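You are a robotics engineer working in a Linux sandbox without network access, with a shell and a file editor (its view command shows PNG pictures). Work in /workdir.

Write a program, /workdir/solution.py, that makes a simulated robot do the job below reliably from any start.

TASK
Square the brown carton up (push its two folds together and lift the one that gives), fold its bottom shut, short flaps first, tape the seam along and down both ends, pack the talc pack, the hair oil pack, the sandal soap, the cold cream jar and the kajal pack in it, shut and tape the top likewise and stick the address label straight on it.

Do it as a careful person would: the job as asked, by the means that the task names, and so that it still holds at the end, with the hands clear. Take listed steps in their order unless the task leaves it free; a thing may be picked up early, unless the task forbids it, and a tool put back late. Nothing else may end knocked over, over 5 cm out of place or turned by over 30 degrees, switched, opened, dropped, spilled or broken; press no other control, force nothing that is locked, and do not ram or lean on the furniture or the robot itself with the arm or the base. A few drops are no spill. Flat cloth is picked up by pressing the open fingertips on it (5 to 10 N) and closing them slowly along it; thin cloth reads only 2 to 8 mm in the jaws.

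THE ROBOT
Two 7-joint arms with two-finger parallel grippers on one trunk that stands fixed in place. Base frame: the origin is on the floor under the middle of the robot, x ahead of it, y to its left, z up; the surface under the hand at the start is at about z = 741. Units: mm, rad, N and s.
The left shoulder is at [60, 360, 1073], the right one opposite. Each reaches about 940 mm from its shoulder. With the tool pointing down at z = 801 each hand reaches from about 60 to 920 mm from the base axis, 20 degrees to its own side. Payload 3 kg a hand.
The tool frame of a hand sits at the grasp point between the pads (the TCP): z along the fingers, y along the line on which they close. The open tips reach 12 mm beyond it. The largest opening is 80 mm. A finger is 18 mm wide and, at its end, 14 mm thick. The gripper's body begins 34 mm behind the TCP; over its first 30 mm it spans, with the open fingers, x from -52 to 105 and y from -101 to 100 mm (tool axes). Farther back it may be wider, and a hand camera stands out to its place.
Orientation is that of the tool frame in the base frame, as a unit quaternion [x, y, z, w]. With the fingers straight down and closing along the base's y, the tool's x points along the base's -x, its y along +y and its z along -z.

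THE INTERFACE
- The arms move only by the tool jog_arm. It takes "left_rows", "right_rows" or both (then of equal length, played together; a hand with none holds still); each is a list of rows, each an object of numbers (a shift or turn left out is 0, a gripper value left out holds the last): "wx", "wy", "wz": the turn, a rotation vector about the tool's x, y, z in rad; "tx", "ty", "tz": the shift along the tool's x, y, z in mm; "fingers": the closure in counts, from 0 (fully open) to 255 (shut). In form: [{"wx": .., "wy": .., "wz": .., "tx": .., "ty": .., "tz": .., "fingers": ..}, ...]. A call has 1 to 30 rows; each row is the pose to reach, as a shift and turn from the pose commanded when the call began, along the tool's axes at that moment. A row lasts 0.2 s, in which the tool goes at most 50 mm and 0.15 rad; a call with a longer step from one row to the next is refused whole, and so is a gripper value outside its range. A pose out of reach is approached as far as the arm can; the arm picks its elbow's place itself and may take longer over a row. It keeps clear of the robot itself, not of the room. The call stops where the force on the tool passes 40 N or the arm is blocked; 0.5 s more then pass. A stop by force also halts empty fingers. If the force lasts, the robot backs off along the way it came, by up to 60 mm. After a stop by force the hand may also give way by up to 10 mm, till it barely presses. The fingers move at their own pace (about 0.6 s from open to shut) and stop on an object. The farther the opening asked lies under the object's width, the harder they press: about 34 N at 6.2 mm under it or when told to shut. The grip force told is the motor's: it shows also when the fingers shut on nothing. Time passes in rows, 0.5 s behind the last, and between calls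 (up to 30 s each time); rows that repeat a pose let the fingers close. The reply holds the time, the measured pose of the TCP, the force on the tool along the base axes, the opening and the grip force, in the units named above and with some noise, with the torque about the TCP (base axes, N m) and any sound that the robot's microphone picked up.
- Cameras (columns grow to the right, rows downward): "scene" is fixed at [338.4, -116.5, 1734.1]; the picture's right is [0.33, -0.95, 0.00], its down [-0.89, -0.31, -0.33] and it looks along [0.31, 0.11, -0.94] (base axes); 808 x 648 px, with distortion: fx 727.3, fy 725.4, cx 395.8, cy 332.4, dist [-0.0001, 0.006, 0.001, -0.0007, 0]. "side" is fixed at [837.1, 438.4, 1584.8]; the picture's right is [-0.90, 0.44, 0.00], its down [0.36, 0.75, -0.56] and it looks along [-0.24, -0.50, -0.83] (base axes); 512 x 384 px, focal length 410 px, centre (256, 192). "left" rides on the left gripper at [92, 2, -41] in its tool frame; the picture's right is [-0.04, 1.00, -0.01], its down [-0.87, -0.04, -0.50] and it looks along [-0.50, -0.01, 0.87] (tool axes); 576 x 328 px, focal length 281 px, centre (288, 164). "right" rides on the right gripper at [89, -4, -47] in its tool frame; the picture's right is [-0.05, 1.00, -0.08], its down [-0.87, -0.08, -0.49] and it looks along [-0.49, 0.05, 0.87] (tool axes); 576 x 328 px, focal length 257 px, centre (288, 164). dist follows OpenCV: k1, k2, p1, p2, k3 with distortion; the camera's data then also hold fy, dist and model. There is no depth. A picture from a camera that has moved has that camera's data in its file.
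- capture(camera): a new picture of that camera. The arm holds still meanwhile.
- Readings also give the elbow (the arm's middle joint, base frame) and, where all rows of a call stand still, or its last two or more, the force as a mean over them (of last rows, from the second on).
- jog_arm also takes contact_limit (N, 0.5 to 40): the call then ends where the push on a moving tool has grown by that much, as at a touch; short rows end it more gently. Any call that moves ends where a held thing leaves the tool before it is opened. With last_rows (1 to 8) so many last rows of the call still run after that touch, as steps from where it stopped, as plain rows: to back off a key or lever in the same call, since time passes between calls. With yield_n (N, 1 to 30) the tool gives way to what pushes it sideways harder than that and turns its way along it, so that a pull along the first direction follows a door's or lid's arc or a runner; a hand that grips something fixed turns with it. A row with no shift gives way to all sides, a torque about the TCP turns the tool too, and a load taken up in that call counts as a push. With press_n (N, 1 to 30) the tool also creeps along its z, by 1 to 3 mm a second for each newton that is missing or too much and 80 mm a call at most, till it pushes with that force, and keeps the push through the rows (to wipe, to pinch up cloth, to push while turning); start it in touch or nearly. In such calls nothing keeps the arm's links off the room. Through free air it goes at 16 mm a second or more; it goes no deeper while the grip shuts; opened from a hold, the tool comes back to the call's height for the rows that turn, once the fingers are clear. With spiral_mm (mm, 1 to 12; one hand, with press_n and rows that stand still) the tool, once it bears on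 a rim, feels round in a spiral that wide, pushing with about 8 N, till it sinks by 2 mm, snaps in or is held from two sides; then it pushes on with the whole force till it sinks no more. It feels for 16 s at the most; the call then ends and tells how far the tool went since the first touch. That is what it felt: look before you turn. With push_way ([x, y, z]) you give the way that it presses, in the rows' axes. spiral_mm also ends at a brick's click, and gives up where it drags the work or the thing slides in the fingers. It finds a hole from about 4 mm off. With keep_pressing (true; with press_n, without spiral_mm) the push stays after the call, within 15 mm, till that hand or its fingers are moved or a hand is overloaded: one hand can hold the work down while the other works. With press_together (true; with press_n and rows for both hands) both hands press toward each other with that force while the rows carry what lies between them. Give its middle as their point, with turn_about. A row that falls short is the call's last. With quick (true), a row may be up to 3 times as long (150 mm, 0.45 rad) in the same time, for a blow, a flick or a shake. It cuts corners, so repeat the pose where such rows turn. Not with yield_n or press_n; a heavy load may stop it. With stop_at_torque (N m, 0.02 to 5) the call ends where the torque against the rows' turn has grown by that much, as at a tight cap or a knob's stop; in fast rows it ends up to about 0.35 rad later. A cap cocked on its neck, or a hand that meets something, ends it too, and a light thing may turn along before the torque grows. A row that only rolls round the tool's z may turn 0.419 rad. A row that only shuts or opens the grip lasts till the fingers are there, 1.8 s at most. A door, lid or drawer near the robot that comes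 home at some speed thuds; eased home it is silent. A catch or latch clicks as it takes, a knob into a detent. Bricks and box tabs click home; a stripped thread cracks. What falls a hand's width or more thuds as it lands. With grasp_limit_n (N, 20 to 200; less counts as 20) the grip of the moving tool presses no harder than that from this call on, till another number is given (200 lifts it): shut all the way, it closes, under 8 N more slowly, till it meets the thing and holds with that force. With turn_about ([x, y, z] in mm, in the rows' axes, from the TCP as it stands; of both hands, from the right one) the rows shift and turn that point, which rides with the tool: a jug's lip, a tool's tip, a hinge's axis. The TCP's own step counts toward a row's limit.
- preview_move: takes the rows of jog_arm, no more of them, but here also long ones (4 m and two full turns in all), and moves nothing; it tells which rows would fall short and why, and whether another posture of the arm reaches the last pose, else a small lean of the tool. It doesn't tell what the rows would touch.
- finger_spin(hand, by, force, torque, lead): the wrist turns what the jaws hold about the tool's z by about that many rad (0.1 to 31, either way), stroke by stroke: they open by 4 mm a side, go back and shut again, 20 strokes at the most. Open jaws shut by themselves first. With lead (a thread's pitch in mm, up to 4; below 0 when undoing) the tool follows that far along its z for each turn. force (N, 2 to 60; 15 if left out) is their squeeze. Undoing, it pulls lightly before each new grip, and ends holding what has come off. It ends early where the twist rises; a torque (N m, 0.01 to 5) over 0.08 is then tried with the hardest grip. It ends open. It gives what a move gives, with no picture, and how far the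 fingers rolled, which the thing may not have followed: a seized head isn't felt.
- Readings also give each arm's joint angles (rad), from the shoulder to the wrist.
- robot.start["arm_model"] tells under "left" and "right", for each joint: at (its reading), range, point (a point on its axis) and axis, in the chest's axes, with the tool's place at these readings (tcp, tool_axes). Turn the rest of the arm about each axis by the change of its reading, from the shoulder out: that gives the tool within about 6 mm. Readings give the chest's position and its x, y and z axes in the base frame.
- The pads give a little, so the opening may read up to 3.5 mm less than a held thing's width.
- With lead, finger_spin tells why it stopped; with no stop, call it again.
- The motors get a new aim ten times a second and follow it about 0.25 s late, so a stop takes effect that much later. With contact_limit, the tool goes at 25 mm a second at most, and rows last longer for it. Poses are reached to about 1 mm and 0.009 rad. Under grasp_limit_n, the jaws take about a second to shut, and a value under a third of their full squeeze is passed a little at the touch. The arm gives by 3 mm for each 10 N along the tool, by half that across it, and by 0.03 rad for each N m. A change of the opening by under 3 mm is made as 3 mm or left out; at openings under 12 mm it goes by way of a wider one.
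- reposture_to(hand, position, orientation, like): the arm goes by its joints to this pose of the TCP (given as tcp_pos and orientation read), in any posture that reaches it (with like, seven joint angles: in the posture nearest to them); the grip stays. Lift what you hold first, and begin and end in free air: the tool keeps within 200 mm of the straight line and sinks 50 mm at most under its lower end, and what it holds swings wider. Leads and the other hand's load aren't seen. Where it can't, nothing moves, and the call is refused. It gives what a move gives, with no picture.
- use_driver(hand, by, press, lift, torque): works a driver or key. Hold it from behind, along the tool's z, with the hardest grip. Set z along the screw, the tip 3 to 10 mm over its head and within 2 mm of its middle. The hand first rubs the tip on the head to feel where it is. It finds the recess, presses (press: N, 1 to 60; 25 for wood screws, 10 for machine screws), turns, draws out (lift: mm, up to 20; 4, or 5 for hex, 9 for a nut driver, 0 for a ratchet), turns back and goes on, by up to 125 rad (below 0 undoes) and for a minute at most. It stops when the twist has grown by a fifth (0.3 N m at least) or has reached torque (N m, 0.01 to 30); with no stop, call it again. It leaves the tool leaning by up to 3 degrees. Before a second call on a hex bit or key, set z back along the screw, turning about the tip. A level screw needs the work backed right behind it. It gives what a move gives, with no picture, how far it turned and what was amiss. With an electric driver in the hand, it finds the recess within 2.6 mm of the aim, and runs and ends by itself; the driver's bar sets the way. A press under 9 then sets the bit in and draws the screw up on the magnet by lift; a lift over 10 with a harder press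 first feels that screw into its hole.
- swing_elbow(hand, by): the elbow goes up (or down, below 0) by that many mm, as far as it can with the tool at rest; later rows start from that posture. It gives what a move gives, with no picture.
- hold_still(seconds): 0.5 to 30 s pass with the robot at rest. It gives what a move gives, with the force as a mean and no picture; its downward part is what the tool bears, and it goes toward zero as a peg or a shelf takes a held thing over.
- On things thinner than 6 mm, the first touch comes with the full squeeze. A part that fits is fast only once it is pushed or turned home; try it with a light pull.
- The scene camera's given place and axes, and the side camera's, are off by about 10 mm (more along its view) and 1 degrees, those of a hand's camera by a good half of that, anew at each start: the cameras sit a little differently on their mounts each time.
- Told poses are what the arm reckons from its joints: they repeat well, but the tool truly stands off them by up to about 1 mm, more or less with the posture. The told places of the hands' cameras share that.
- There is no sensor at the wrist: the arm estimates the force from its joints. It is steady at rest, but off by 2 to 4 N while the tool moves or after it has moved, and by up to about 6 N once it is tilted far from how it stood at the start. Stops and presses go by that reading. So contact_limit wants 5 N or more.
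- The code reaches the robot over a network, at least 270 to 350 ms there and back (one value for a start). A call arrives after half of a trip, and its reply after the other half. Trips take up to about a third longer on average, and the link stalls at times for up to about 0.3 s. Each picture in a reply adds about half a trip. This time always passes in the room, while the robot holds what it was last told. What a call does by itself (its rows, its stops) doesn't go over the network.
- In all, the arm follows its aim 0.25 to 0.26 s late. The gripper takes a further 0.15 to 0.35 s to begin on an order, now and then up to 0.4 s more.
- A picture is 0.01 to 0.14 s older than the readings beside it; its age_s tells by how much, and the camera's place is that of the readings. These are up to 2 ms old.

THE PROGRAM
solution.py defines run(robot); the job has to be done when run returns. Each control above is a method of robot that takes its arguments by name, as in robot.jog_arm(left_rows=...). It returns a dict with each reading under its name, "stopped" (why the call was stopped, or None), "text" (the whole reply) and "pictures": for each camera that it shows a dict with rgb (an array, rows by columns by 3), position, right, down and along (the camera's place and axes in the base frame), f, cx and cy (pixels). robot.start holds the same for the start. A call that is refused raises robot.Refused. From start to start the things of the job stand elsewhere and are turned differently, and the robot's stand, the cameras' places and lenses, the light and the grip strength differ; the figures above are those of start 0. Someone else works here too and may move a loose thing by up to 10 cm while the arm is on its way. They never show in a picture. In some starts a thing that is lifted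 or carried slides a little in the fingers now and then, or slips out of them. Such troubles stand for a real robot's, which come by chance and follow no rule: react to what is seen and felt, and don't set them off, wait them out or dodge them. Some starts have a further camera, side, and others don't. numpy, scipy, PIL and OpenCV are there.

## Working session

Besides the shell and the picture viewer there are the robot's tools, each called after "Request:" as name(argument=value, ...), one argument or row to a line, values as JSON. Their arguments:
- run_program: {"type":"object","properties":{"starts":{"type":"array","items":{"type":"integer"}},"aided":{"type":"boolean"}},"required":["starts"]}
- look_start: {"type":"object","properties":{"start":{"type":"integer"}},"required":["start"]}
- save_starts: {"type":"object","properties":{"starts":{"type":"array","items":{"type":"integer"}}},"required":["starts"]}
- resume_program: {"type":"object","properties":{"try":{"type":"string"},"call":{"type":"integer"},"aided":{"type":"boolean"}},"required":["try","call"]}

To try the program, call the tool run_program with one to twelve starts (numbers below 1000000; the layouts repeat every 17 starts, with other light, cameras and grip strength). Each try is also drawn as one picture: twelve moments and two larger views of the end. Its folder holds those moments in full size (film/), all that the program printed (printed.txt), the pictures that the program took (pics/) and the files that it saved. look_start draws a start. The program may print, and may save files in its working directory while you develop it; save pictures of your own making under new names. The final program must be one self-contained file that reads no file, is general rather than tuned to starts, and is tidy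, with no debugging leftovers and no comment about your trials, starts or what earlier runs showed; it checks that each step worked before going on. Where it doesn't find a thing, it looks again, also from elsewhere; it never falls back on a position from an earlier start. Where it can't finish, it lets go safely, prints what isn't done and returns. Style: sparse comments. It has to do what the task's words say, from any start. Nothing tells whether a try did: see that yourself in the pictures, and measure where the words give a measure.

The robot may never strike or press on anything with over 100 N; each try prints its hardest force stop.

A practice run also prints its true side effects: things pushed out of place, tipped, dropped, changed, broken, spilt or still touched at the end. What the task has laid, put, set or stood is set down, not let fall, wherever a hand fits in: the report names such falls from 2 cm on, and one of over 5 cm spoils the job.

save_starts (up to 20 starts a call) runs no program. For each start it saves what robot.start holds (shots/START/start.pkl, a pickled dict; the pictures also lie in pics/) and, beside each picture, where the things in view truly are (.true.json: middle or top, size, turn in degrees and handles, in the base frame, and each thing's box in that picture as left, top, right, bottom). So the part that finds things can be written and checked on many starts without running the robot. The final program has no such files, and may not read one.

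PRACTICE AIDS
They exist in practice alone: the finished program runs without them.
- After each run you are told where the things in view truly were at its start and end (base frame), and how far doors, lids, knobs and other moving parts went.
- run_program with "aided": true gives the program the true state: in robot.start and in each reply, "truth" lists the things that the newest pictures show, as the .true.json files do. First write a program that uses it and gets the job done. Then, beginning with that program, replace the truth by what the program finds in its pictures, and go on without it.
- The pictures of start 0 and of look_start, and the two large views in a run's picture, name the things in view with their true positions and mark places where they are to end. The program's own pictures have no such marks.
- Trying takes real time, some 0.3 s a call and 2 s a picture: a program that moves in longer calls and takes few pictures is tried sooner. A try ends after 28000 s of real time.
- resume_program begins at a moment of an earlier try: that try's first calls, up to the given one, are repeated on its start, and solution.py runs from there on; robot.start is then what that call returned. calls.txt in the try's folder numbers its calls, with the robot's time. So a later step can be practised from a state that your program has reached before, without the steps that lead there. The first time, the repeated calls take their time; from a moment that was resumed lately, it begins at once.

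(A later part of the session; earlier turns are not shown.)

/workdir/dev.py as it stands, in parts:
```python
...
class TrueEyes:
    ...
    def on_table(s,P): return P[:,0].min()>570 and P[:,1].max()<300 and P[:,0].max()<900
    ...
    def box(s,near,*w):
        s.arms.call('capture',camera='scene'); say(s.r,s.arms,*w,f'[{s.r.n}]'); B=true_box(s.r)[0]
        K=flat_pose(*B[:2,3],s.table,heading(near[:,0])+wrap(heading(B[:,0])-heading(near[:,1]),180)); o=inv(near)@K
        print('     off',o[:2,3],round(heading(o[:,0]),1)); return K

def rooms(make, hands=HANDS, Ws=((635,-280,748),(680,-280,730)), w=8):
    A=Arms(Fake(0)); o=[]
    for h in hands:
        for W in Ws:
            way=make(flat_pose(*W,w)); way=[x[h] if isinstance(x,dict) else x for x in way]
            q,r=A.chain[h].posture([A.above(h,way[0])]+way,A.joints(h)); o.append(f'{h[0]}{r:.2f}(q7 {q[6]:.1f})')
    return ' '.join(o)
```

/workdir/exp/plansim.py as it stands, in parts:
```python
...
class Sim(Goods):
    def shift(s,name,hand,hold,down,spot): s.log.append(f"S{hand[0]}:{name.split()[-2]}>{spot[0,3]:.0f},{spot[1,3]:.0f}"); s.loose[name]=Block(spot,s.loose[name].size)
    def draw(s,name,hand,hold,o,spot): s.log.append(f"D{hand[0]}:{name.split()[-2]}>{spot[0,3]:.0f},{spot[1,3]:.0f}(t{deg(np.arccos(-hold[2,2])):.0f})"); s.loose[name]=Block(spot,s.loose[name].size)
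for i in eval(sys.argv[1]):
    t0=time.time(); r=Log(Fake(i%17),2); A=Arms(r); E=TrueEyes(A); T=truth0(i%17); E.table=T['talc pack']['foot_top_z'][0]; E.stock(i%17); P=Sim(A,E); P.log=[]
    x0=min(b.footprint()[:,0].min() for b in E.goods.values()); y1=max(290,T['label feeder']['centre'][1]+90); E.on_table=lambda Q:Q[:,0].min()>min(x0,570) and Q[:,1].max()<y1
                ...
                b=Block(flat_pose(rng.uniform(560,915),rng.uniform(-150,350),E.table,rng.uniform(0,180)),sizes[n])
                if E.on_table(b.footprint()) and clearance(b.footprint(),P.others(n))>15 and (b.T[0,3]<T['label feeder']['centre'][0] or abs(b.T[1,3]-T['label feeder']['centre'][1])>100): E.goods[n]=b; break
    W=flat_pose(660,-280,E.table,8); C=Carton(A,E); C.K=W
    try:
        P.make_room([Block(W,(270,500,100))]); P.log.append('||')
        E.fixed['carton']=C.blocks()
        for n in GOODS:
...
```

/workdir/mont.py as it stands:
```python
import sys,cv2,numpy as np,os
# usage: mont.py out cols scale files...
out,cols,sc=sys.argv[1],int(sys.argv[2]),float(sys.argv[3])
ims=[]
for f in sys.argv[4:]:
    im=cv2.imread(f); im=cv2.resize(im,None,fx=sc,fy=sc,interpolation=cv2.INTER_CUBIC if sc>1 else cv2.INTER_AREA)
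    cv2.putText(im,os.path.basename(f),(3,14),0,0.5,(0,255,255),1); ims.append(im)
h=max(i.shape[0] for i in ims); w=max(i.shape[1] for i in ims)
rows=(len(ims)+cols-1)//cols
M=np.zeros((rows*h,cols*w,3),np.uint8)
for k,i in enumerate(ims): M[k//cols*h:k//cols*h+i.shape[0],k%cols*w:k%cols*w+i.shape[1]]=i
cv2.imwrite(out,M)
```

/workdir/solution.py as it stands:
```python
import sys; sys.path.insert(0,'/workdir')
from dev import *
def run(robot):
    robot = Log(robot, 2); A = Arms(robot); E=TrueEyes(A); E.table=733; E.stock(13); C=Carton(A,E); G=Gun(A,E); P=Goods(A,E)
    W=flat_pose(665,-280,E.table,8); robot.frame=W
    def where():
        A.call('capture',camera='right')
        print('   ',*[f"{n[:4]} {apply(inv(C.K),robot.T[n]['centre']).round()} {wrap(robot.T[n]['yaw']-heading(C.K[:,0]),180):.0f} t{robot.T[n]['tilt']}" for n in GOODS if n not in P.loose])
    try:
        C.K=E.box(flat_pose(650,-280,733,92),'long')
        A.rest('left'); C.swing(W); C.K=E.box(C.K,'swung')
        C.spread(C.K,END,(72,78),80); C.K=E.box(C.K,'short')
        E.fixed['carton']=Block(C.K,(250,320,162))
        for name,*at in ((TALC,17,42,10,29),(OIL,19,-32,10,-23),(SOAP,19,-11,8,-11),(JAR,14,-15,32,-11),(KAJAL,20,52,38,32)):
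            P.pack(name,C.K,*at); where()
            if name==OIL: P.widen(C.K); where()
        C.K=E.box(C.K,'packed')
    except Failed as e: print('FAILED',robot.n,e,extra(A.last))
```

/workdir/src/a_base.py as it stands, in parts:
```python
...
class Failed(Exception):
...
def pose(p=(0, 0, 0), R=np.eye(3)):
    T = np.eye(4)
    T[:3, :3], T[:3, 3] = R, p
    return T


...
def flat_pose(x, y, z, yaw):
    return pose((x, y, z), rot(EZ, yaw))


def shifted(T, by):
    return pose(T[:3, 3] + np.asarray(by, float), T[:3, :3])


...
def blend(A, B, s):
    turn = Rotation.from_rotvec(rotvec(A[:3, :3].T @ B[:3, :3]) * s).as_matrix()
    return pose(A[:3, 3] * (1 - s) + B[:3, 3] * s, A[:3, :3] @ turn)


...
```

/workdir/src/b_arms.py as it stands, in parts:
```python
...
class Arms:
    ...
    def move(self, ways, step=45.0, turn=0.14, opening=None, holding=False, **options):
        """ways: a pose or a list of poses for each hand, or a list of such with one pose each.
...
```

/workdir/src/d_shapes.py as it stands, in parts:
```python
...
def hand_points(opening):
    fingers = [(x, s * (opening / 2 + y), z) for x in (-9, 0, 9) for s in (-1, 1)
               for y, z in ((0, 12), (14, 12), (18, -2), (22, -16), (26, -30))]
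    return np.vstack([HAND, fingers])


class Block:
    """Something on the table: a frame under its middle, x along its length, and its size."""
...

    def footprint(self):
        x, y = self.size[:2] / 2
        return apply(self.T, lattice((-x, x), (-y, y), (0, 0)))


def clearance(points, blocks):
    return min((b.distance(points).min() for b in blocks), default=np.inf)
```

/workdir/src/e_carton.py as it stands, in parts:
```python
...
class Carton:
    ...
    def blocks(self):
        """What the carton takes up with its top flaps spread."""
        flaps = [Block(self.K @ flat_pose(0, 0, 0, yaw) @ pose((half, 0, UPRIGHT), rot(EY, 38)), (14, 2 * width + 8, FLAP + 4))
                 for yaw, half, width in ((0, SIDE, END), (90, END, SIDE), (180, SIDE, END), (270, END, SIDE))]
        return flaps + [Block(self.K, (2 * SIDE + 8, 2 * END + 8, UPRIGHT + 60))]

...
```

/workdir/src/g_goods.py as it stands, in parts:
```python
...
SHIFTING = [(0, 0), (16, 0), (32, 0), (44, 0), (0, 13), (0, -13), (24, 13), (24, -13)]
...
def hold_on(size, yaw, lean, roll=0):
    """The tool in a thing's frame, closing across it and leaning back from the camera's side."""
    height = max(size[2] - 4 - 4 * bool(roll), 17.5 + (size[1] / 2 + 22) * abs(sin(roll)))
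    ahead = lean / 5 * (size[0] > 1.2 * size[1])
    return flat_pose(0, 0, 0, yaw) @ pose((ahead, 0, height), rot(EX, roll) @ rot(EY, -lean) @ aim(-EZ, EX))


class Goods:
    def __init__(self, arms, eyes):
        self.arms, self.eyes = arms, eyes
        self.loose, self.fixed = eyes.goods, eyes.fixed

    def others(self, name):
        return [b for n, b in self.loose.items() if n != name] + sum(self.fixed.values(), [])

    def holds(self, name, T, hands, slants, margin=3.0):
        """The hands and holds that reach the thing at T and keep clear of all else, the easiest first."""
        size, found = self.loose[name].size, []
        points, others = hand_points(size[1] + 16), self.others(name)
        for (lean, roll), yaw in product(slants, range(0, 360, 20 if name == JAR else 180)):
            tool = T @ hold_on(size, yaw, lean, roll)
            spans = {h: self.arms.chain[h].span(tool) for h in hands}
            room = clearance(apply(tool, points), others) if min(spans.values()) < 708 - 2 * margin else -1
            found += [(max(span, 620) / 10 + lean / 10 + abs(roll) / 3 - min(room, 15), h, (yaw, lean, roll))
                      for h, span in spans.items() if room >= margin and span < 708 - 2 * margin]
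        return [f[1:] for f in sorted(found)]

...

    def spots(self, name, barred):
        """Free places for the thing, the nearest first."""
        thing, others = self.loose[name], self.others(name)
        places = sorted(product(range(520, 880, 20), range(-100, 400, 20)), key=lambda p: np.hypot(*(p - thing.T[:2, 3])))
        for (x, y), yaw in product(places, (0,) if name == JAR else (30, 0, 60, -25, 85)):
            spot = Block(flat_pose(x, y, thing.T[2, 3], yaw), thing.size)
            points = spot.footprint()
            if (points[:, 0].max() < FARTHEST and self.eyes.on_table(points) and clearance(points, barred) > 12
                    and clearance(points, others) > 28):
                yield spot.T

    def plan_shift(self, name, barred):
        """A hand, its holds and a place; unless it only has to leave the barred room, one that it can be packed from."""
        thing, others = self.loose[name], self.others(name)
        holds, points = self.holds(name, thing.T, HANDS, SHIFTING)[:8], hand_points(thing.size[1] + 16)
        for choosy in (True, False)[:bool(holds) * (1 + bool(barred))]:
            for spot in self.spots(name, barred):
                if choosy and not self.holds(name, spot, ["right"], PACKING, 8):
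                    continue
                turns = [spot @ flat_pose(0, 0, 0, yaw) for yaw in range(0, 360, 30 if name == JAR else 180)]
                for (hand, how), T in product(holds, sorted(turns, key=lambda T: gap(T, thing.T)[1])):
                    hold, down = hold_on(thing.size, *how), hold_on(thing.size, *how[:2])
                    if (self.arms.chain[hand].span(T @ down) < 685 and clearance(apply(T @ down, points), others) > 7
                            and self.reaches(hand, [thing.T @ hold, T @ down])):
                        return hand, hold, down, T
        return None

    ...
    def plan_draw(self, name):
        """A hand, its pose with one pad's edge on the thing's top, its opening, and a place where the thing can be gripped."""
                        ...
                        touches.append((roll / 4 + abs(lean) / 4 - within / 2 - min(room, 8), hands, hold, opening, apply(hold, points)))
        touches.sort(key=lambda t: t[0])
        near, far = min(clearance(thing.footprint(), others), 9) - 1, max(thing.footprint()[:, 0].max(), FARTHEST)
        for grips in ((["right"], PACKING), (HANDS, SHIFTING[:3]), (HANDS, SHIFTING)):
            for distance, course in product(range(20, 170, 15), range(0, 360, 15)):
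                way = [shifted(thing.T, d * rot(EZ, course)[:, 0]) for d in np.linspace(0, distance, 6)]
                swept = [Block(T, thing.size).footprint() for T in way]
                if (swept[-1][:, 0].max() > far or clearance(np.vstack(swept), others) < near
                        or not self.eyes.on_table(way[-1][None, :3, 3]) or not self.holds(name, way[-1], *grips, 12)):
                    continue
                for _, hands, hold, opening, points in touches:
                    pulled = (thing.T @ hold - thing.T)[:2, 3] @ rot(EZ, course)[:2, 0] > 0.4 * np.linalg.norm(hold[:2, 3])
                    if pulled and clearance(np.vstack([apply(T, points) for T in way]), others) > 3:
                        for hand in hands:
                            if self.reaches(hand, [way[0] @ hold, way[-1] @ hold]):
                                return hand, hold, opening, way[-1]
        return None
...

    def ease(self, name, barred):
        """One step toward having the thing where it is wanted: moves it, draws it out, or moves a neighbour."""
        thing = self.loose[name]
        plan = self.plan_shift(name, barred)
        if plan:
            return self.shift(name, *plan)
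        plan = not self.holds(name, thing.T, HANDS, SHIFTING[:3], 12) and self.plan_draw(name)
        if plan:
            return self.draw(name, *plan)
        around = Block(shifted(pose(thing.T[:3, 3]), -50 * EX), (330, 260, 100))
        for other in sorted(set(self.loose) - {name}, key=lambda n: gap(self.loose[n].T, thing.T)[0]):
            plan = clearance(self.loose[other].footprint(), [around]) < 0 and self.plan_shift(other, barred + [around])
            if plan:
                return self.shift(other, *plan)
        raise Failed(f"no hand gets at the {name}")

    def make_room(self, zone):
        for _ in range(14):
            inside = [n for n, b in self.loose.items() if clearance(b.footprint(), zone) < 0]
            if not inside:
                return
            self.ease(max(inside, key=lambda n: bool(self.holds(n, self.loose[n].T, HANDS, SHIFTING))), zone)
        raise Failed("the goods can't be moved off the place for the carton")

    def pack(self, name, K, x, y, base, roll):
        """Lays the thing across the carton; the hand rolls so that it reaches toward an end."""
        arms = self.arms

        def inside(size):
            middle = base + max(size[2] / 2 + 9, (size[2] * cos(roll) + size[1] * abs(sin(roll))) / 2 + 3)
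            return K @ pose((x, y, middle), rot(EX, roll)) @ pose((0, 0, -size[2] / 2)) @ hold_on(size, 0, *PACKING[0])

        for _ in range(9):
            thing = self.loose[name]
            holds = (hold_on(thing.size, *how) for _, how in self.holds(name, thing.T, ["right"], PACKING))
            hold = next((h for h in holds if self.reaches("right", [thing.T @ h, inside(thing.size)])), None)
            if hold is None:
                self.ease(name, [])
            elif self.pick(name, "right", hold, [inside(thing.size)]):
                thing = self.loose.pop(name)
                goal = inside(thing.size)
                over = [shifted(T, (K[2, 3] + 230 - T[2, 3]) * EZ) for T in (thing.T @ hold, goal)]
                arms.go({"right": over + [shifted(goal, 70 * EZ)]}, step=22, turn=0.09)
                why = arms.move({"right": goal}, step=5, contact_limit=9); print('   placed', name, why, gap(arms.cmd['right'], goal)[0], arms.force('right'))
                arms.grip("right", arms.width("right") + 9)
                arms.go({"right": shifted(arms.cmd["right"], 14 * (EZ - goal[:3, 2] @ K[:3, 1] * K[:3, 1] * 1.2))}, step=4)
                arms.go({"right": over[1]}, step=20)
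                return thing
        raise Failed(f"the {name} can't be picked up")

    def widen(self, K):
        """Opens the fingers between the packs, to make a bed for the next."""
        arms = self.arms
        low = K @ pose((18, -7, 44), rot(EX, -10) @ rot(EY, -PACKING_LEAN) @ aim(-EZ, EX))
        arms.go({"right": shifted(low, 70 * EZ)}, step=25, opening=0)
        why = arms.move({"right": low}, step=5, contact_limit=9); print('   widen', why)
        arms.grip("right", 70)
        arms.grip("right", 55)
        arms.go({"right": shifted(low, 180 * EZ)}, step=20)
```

```bash
cd /workdir && python - <<'EOF'
p='src/g_goods.py'; s=open(p).read()
a=s.index("    def make_room(self"); b=s.index("    def pack(self")
s=s[:a]+'''    def shut_off_by(self, blocks):
        """Where goods lie that no hand would get at once those blocks are there."""
        lost = []
        for name, thing in self.loose.items():
            alone = Goods(self.arms, self.eyes, {name: thing}, {**self.fixed, "carton": blocks})
            if not alone.holds(name, thing.T, HANDS, SHIFTING, 8) and not alone.plan_draw(name):
                lost.append(Block(pose(thing.T[:3, 3] - 30 * EY), (200, 60, 100)))
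        return lost

    def make_room(self, zone, barred):
        for _ in range(14):
            inside = [n for n, b in self.loose.items() if clearance(b.footprint(), zone) < 0]
            if not inside:
                return
            self.ease(max(inside, key=lambda n: bool(self.holds(n, self.loose[n].T, HANDS, SHIFTING))), zone + barred)
        raise Failed("the goods can't be moved off the place for the carton")

'''+s[b:]
s=s.replace('''    def __init__(self, arms, eyes):
        self.arms, self.eyes = arms, eyes
        self.loose, self.fixed = eyes.goods, eyes.fixed
''','''    def __init__(self, arms, eyes, loose, fixed):
        self.arms, self.eyes, self.loose, self.fixed = arms, eyes, loose, fixed
''')
open(p,'w').write(s)
p='exp/plansim.py'; s=open(p).read()
s=s.replace("Sim(A,E)","Sim(A,E,E.goods,E.fixed)").replace("""        P.make_room([Block(W,(270,500,100))]); P.log.append('||')
""","""        zone=[Block(W,(270,500,100))]+P.shut_off_by(C.blocks()); F=E.fixed['carton'][0].T; G=W@pose((0,-40,0))
        P.make_room([Block(blend(F,G,u),(256,378,13)) for u in np.linspace(0.2,1,5)],zone); P.log.append('|')
        E.fixed['carton'][0].T=G; P.make_room(zone,[]); P.log.append('||')
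""").replace("if E.on_table(b.footprint()) and","if np.hypot(b.T[0,3]-60,abs(b.T[1,3])-360)<888 and E.on_table(b.footprint()) and")
open(p,'w').write(s)
EOF
export OMP_NUM_THREADS=1 OPENBLAS_NUM_THREADS=1; (python exp/plansim.py '[*range(17),*range(70,100)]' & python exp/plansim.py 'range(17,70)' >/tmp/o2; wait; cat /tmp/o2)
```

```text
0 | || ok Dl:oil>773,-1(t14) ok ok ok ok 1s
1 | Sl:sandal>700,40 || Sl:sandal>680,80 FAIL no hand gets at the talc pack 3s [906. -96.]-91 [843.   7.]5 [680.  80.]-150 [642. 178.]56 [582.  21.]-159 [856. 133.]-91
2 | || Dl:talc>854,145(t14) Sl:talc>760,100 ok ok Sl:sandal>540,320 ok Sl:cream>560,320 ok Dl:kajal>605,186(t14) ok 3s
3 | Sl:kajal>580,0 || Dr:talc>745,-43(t28) Sr:talc>800,-40 ok Sl:oil>660,100 ok ok ok ok 1s
4 | || Dl:talc>830,139(t28) Sl:talc>800,20 ok ok ok Sl:cream>640,260 ok ok 1s
5 | || Dl:talc>823,147(t14) Sl:talc>780,60 ok Sl:oil>700,160 ok ok Sl:cream>540,340 ok ok 2s
6 | Sl:talc>740,200 || Sl:talc>640,0 ok ok ok ok ok 1s
7 | || Sl:talc>760,40 ok ok Sl:sandal>620,260 ok Sl:cream>720,180 ok ok 3s
8 | Sl:talc>680,20 Sl:oil>580,240 || ok ok ok ok Sl:kajal>760,0 ok 1s
9 Sr:cream>680,100 | Sl:talc>620,180 || ok ok Dr:sandal>788,-15(t21) ok ok Sl:kajal>700,180 ok 1s
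10 | Sl:oil>740,40 Sr:sandal>620,160 || ok ok ok ok Dl:kajal>783,25(t23) ok 1s
11 | || ok ok Sl:sandal>740,80 ok Sl:cream>700,200 ok Dr:kajal>770,34(t14) ok 2s
12 | || Sl:talc>640,240 ok ok Dl:sandal>776,39(t23) ok Dl:cream>768,302(t14) Sl:cream>680,220 ok Sl:kajal>740,140 ok 2s
13 | Sl:oil>600,20 Sl:kajal>700,100 || Dr:talc>829,-64(t17) ok ok ok ok ok 1s
14 | Sr:oil>640,20 Dr:sandal>738,-45(t14) Sl:sandal>620,220 || Sr:oil>620,-20 Sl:cream>600,100 FAIL no hand gets at the talc pack 7s [871. -22.]4 [620. -20.]-95 [620. 220.]-150 [600. 100.]-60 [699. 149.]87 [816. 112.]-88
15 Sr:kajal>620,160 | Sr:oil>700,20 || Dr:talc>795,-39(t14) Sl:oil>640,260 Sr:talc>740,-20 ok Sl:oil>720,40 ok Sl:sandal>640,240 ok ok ok 7s
16 | || Sl:talc>780,-20 ok ok ok ok ok 1s
84 | || FAIL no hand gets at the talc pack 2s [909. 143.]161 [666. 176.]145 [809. 100.]40 [578. 277.]170 [582. 165.]102 [780. 247.]-73
86 | || ok FAIL no hand gets at the hair oil pack 2s [901. -84.]73 [866.   4.]23 [581.  27.]164 [750. 237.]144 [856. 133.]-91
93 | || ok FAIL no hand gets at the hair oil pack 2s [ 891. -127.]35 [845. -16.]174 [615.  51.]31 [698. 246.]51 [821. 132.]-86
20 | || ok FAIL no hand gets at the hair oil pack 2s [890. -51.]95 [835.  39.]46 [722. 252.]94 [580.  14.]94 [877. 178.]-93
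31 | Dl:talc>796,-31(t14) Sl:kajal>620,140 FAIL no hand gets at the talc pack 4s [796. -31.]76 [639.  31.]45 [696. 244.]88 [ 896. -105.]135 [620. 140.]180 [816. 112.]-88
48 | Sl:oil>640,20 Dr:sandal>831,-137(t23) Sr:sandal>640,120 || FAIL no hand gets at the talc pack 5s [823.   2.]4 [640.  20.]0 [640. 120.]30 [895. 256.]2 [633. 202.]6 [816. 112.]-88
54 | Sl:cream>820,-40 Sr:cream>600,200 Sl:sandal>580,20 FAIL no hand gets at the kajal pack 4s [639. 109.]14 [697. 262.]170 [580.  20.]180 [600. 200.]90 [888.  60.]144 [877. 178.]-93
65 | FAIL no hand gets at the hair oil pack 2s [666. 194.]11 [807. -68.]36 [686.  38.]149 [828. 232.]166 [604.   4.]107 [816. 112.]-88
69 | Sr:sandal>660,20 Sl:sandal>600,20 FAIL no hand gets at the kajal pack 3s [662. 124.]156 [704. 226.]31 [600.  20.]85 [601. 217.]7 [856.  -2.]130 [856. 133.]-91
```

```bash
cd /workdir && cat > /tmp/t4.py <<'EOF'
import sys; sys.argv=['',sys.argv[1]]
exec(open('/workdir/exp/plansim.py').read())
n=[g for g in GOODS if g in P.log[-1]][0]; T=P.loose[n].T
print(P.loose[n].size,P.holds(n,T,HANDS,SHIFTING),P.holds(n,T,HANDS,SHIFTING[:3],12))
b=[] if '||' in P.log else zone
sp=list(P.spots(n,b)); print(len(sp),sum(bool(P.holds(n,s,['right'],PACKING,8)) for s in sp), P.plan_draw(n) is not None)
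EOF
for i in 14 65 31 48 84 54; do python /tmp/t4.py "[$i]" | tail -2; done
```

```text
[112.  56.  32.] [] []
94 0 False
[115.  38.  38.] [('right', (0, 32, 0)), ('right', (0, 44, 0)), ('right', (0, 16, 0)), ('right', (0, 24, 13)), ('right', (0, 24, -13))] [('right', (0, 32, 0)), ('right', (0, 16, 0))]
8 0 True
[112.  56.  32.] [('right', (0, 16, 0)), ('right', (0, 24, -13)), ('right', (180, 0, 13)), ('right', (0, 32, 0)), ('right', (0, 44, 0))] [('right', (0, 32, 0))]
2 0 True
[112.  56.  32.] [] []
87 0 False
[102.  50.  29.] [] []
430 219 False
[82. 23. 19.] [] []
43 13 False
```

```bash
cd /workdir && python - <<'EOF'
p='src/g_goods.py'; s=open(p).read()
s=s.replace('''slants, margin=3.0):
        """The hands and holds that reach the thing at T and keep clear of all else, the easiest first."""''','''slants, slack=0.0):
        """The hands and holds that reach the thing within slack of T and keep clear of all else, the easiest first."""''')
s=s.replace("points, others = hand_points(size[1] + 16), self.others(name)\n        for (lean","points, others = hand_points(size[1] + 16), [b.grown(slack) for b in self.others(name)]\n        for (lean")
s=s.replace("708 - 2 * margin","702 - 1.5 * slack").replace("room >= margin","room >= 3").replace("PACKING, 8)","PACKING, 5)").replace("*grips, 12)","*grips, 9)").replace("SHIFTING[:3], 12)","SHIFTING[:1], 9)").replace("HANDS, SHIFTING, 8)","HANDS, SHIFTING, 5)")
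s=s.replace("def spots(self, name, barred):","def spots(self, name, barred, apart):").replace("clearance(points, others) > 28)","clearance(points, others) > apart)")
s=s.replace('''        for choosy in (True, False)[:bool(holds) * (1 + bool(barred))]:
            for spot in self.spots(name, barred):''','''        for choosy, apart in product((True, False) if barred else (True,), (30, 12) if holds else ()):
            for spot in self.spots(name, barred, apart):''')
s=s.replace('''            plan = clearance(self.loose[other].footprint(), [around]) < 0 and self.plan_shift(other, barred + [around])
            if plan:
                return self.shift(other, *plan)
''','''            if clearance(self.loose[other].footprint(), [around]) < 0 and self.move(other, barred + [around]):
                return
''')
a=s.index("    def ease(self"); b=s.index("        around = Block(")
s=s[:a]+'''    def move(self, name, barred):
        plan = self.plan_shift(name, barred)
        if plan:
            self.shift(name, *plan)
        elif not self.holds(name, self.loose[name].T, HANDS, SHIFTING[:1], 9):
            plan = self.plan_draw(name)
            if plan:
                self.draw(name, *plan)
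        return bool(plan)

    def ease(self, name, barred):
        """One step toward having the thing where it is wanted: moves it, or else a neighbour."""
        thing = self.loose[name]
        if self.move(name, barred):
            return
'''+s[b:]
s=s.replace("around = Block(shifted(pose(thing.T[:3, 3]), -50 * EX), (330, 260, 100))","around = Block(pose(thing.T[:3, 3] - 50 * EX), (300, 230, 100))")
open(p,'w').write(s)
p='src/d_shapes.py'; s=open(p).read()
s=s.replace('''    def footprint(self):''','''    def grown(self, by):
        return Block(self.T, self.size + (2 * by, 2 * by, 0))

    def footprint(self):''')
open(p,'w').write(s)
EOF
export OMP_NUM_THREADS=1 OPENBLAS_NUM_THREADS=1; (python exp/plansim.py '[1,3,14,15,*range(70,110)]' & python exp/plansim.py 'range(17,70)' >/tmp/o2; wait; cat /tmp/o2)
```

```text
1 | Sl:sandal>700,40 || Dl:oil>813,-11(t14) Sr:oil>600,-60 Dr:talc>785,-26(t28) Dl:talc>751,-35(t14) Sr:talc>800,-40 ok ok ok ok ok 7s
3 | Sl:kajal>580,0 || Dr:talc>760,-43(t28) Sr:talc>800,-40 ok Sl:oil>660,120 ok ok ok ok 1s
14 | Sl:oil>640,240 Dl:sandal>746,-10(t14) Sr:sandal>680,20 || Dr:talc>836,-57(t14) Dr:talc>836,-107(t17) Dr:talc>818,-77(t17) Dl:talc>775,-52(t14) Sl:sandal>780,240 Sr:talc>680,0 ok ok Sl:sandal>640,240 ok ok Dl:kajal>617,196(t14) ok 13s
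15 Sr:kajal>620,160 | Sr:oil>720,20 || Dr:talc>817,-91(t17) Sr:talc>600,-60 ok ok Sl:sandal>620,240 ok ok ok 4s
31 | Dl:talc>800,-28(t14) Dl:talc>781,-22(t14) Dl:talc>762,-17(t14) Dl:talc>742,-12(t14) Dl:talc>722,-12(t14) Dl:oil>620,26(t14) Sl:kajal>620,140 FAIL no hand gets at the talc pack 12s [722. -12.]76 [620.  26.]45 [696. 244.]88 [ 896. -105.]135 [620. 140.]180 [816. 112.]-88
54 | Sl:cream>820,-40 Sr:cream>840,-100 Sl:talc>620,120 FAIL no hand gets at the kajal pack 3s [620. 120.]0 [697. 262.]170 [640.  15.]150 [ 840. -100.]90 [888.  60.]144 [877. 178.]-93
65 | Dr:oil>817,-51(t17) Dr:oil>803,-37(t14) Dl:oil>784,-31(t14) Dr:oil>804,-31(t17) Dl:oil>784,-31(t14) Dr:oil>804,-31(t17) Dl:oil>784,-31(t14) Dr:oil>804,-31(t17) Dl:oil>784,-31(t14) Dr:oil>804,-31(t17) Dl:oil>784,-31(t14) Dr:oil>804,-31(t17) Dl:oil>784,-31(t14) Dr:oil>804,-31(t17) FAIL the goods can't be moved off the place for the carton 19s [666. 194.]11 [804. -31.]36 [686.  38.]149 [828. 232.]166 [604.   4.]107 [816. 112.]-88
69 | Sr:sandal>660,20 Sl:sandal>600,20 Sl:talc>600,120 FAIL no hand gets at the kajal pack 4s [600. 120.]-120 [704. 226.]31 [600.  20.]0 [601. 217.]7 [856.  -2.]130 [856. 133.]-91
```

```bash
cd /workdir && python - <<'EOF'
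p='solution.py'; s=open(p).read()
a=s.index("        C.K=E.box(flat_pose(650"); b=s.index("        for name,*at")
s=s[:a]+"        C.K=E.box(W,'short'); E.fixed['carton']=C.blocks()\n"+s[b:]
s=s.replace("Goods(A,E)","Goods(A,E,E.goods,E.fixed)")
open(p,'w').write(s)
p='src/g_goods.py'; s=open(p).read()
s=s.replace("rot(EY, -PACKING_LEAN)","rot(EY, -32)")
open(p,'w').write(s)
EOF
```

```text
(no output)
```

Request:
resume_program(
  try="059_start13",
  call=222,
  aided=true,
)

```text
start 13: the program ran to its end; ended at 727 s after 101 calls; force stops 0; side effects: none; picture: runs/060_start13/film.png
truly, at the start (base frame, mm): brown carton middle [754.0, -189.0, 735.0], turned -78.0 degrees; talc pack middle [846.0, -1.0, 747.0], turned -8.0 degrees; brown carton inside top [713.0, -198.0, 811.0], turned -78.0 degrees; hair oil pack middle [584.0, 14.0, 750.0], turned 125.0 degrees; sandal soap middle [597.0, 115.0, 746.0], turned 62.0 degrees; cold cream jar middle [683.0, 210.0, 751.0], turned -65.0 degrees; kajal pack middle [746.0, -17.0, 742.0], turned -84.0 degrees; address label middle [827.0, 122.0, 808.0], turned -84.0 degrees; brown carton front bottom flap middle [670.0, -207.0, 735.0], turned to 0.0 degrees (shut 90.0, open 0.0); brown carton left bottom flap middle [666.0, -172.0, 741.0], turned to 0.0 degrees (shut 90.0, open 0.0); brown carton back bottom flap middle [701.0, -353.0, 744.0], turned to 0.0 degrees (shut 90.0, open 0.0); brown carton right bottom flap middle [712.0, -387.0, 737.0], turned to -0.0 degrees (shut 90.0, open 0.0); label feeder middle [853.0, 125.0, 770.0], turned -84.0 degrees; brown carton left wall middle [747.0, -155.0, 741.0], turned to 2.0 degrees (shut 90.0, open 0.0); brown carton back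 wall middle [785.0, -336.0, 744.0], turned to 178.0 degrees (shut 90.0, open 0.0); brown carton left top flap middle [828.0, -138.0, 741.0], turned to 0.0 degrees (shut 90.0, open 0.0)
truly, at the end (base frame, mm): brown carton middle [740.0, -303.0, 783.0], turned -89.0 degrees; talc pack middle [679.0, 61.0, 747.0], turned 60.0 degrees; brown carton inside top [663.0, -304.0, 741.0], turned -89.0 degrees; hair oil pack middle [584.0, 14.0, 750.0], turned 125.0 degrees; sandal soap middle [597.0, 115.0, 746.0], turned 62.0 degrees; cold cream jar middle [683.0, 210.0, 751.0], turned -65.0 degrees; kajal pack middle [746.0, -17.0, 742.0], turned -84.0 degrees; address label middle [827.0, 122.0, 808.0], turned -84.0 degrees; label feeder middle [853.0, 125.0, 770.0], turned -84.0 degrees; brown carton left top flap middle [660.0, -172.0, 857.0], turned to -37.5 degrees (shut 90.0, open 0.0); brown carton left wall middle [662.0, -195.0, 783.0], turned to 87.4 degrees (shut 90.0, open 0.0); brown carton left bottom flap middle [664.0, -234.0, 738.0], turned to 89.8 degrees (shut 90.0, open 0.0); brown carton back top flap middle [563.0, -312.0, 861.0], turned to -38.1 degrees (shut 90.0, open 0.0); brown carton right top flap middle [666.0, -442.0, 858.0], turned to -36.3 degrees (shut 90.0, open 0.0); brown carton front bottom flap middle [702.0, -304.0, 735.0], turned to 90.1 degrees (shut 90.0, open 0.0); brown carton front top flap middle [763.0, -303.0, 861.0], turned to -37.8 degrees (shut 90.0, open 0.0)
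truly, parts that move: brown carton front bottom flap turns from 90 (shut) to 0 (open) degrees: 0 at the start, 0 to 90.2 on the way, 90.1 at the end; brown carton left bottom flap turns from 90 (shut) to 0 (open) degrees: 0 at the start, 0 to 89.8 on the way, 89.8 at the end; brown carton back bottom flap turns from 90 (shut) to 0 (open) degrees: 0 at the start, 0 to 90.2 on the way, 90.1 at the end; brown carton right bottom flap turns from 90 (shut) to 0 (open) degrees: -0 at the start, -0 to 89.9 on the way, 89.8 at the end; brown carton left wall turns from 90 (shut) to 0 (open) degrees: 2 at the start, 2 to 87.4 on the way, 87.4 at the end; brown carton back wall turns from 90 (shut) to 0 (open) degrees: 178 at the start, 92.6 to 178 on the way, 92.6 at the end; brown carton left top flap turns from 90 (shut) to 0 (open) degrees: 0 at the start, -70.7 to 0 on the way, -37.5 at the end; brown carton back top flap turns from 90 (shut) to 0 (open) degrees: -38.3 at the start, -38.3 to -38.1 on the way, -38.1 at the end
short [1] L [-1.9 -0.5  0. ] R [1.2 0.  1.4] a=87 [ 668 -282  783] yaw92 xz0 zz90 bt-38 ft-38 lt-37 rb90 rt-36
     off [ 2.9 -2.7] -5.6
   good talc pack right [846.  -1.] -8 7
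   good talc pack right [831. -36.] 10 15
   good talc pack right [831. -36.] 10 19
   good talc pack left [679.  60.] 60 33
   good talc pack left [679.  61.] 60 45
   good talc pack left [679.  61.] 60 57
   good talc pack left [679.  60.] 60 69
   good talc pack left [679.  60.] 60 81
   good talc pack left [679.  61.] 60 93
FAILED 101 the talc pack can't be picked up
```

```bash
cd /workdir && cat > /tmp/t5.py <<'EOF'
import sys; sys.path.insert(0,'/workdir')
from dev import *
for w in (8,2,-4):
  for y,roll in ((42,29),(52,32),(-32,-23),(-52,-32)):
    print(w,y,roll,rooms(lambda K:[K @ pose((18, y, 38), rot(EX, roll)) @ pose((0, 0, -15)) @ hold_on((100,50,30), 0, 32)],['right'],w=w))
EOF
python /tmp/t5.py; python mont.py v/m.png 3 0.65 $(ls runs/060_start13/film/* | tail -6); grep -n capture runs/060_start13/calls.txt | tail -11 | tr '\n' ' '
```

```text
8 42 29 r0.04(q7 -3.2) r0.03(q7 -2.9)
8 52 32 r0.04(q7 -3.0) r0.03(q7 -2.9)
8 -32 -23 r0.20(q7 -2.5) r0.24(q7 -2.5)
8 -52 -32 r0.25(q7 -2.4) r0.29(q7 -2.4)
2 42 29 r0.06(q7 -0.2) r0.03(q7 -2.8)
2 52 32 r0.06(q7 -0.2) r0.02(q7 -2.8)
2 -32 -23 r0.24(q7 -2.4) r0.28(q7 -2.4)
2 -52 -32 r0.30(q7 -2.3) r0.34(q7 -2.3)
-4 42 29 r0.06(q7 -3.1) r0.05(q7 -0.1)
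-4 52 32 r0.03(q7 -0.1) r0.06(q7 -0.1)
-4 -32 -23 r0.28(q7 -2.3) r0.34(q7 -2.3)
-4 -52 -32 r0.34(q7 -2.3) r0.39(q7 -2.3)
222:222 537.7 s capture 223:223 538.3 s capture 229:229 552.2 s capture 237:237 571.0 s capture 241:241 576.7 s capture 255:255 610.3 s capture 267:267 630.3 s capture 279:279 650.1 s capture 291:291 670.8 s capture 303:303 690.8 s capture 315:315 711.6 s capture 
```

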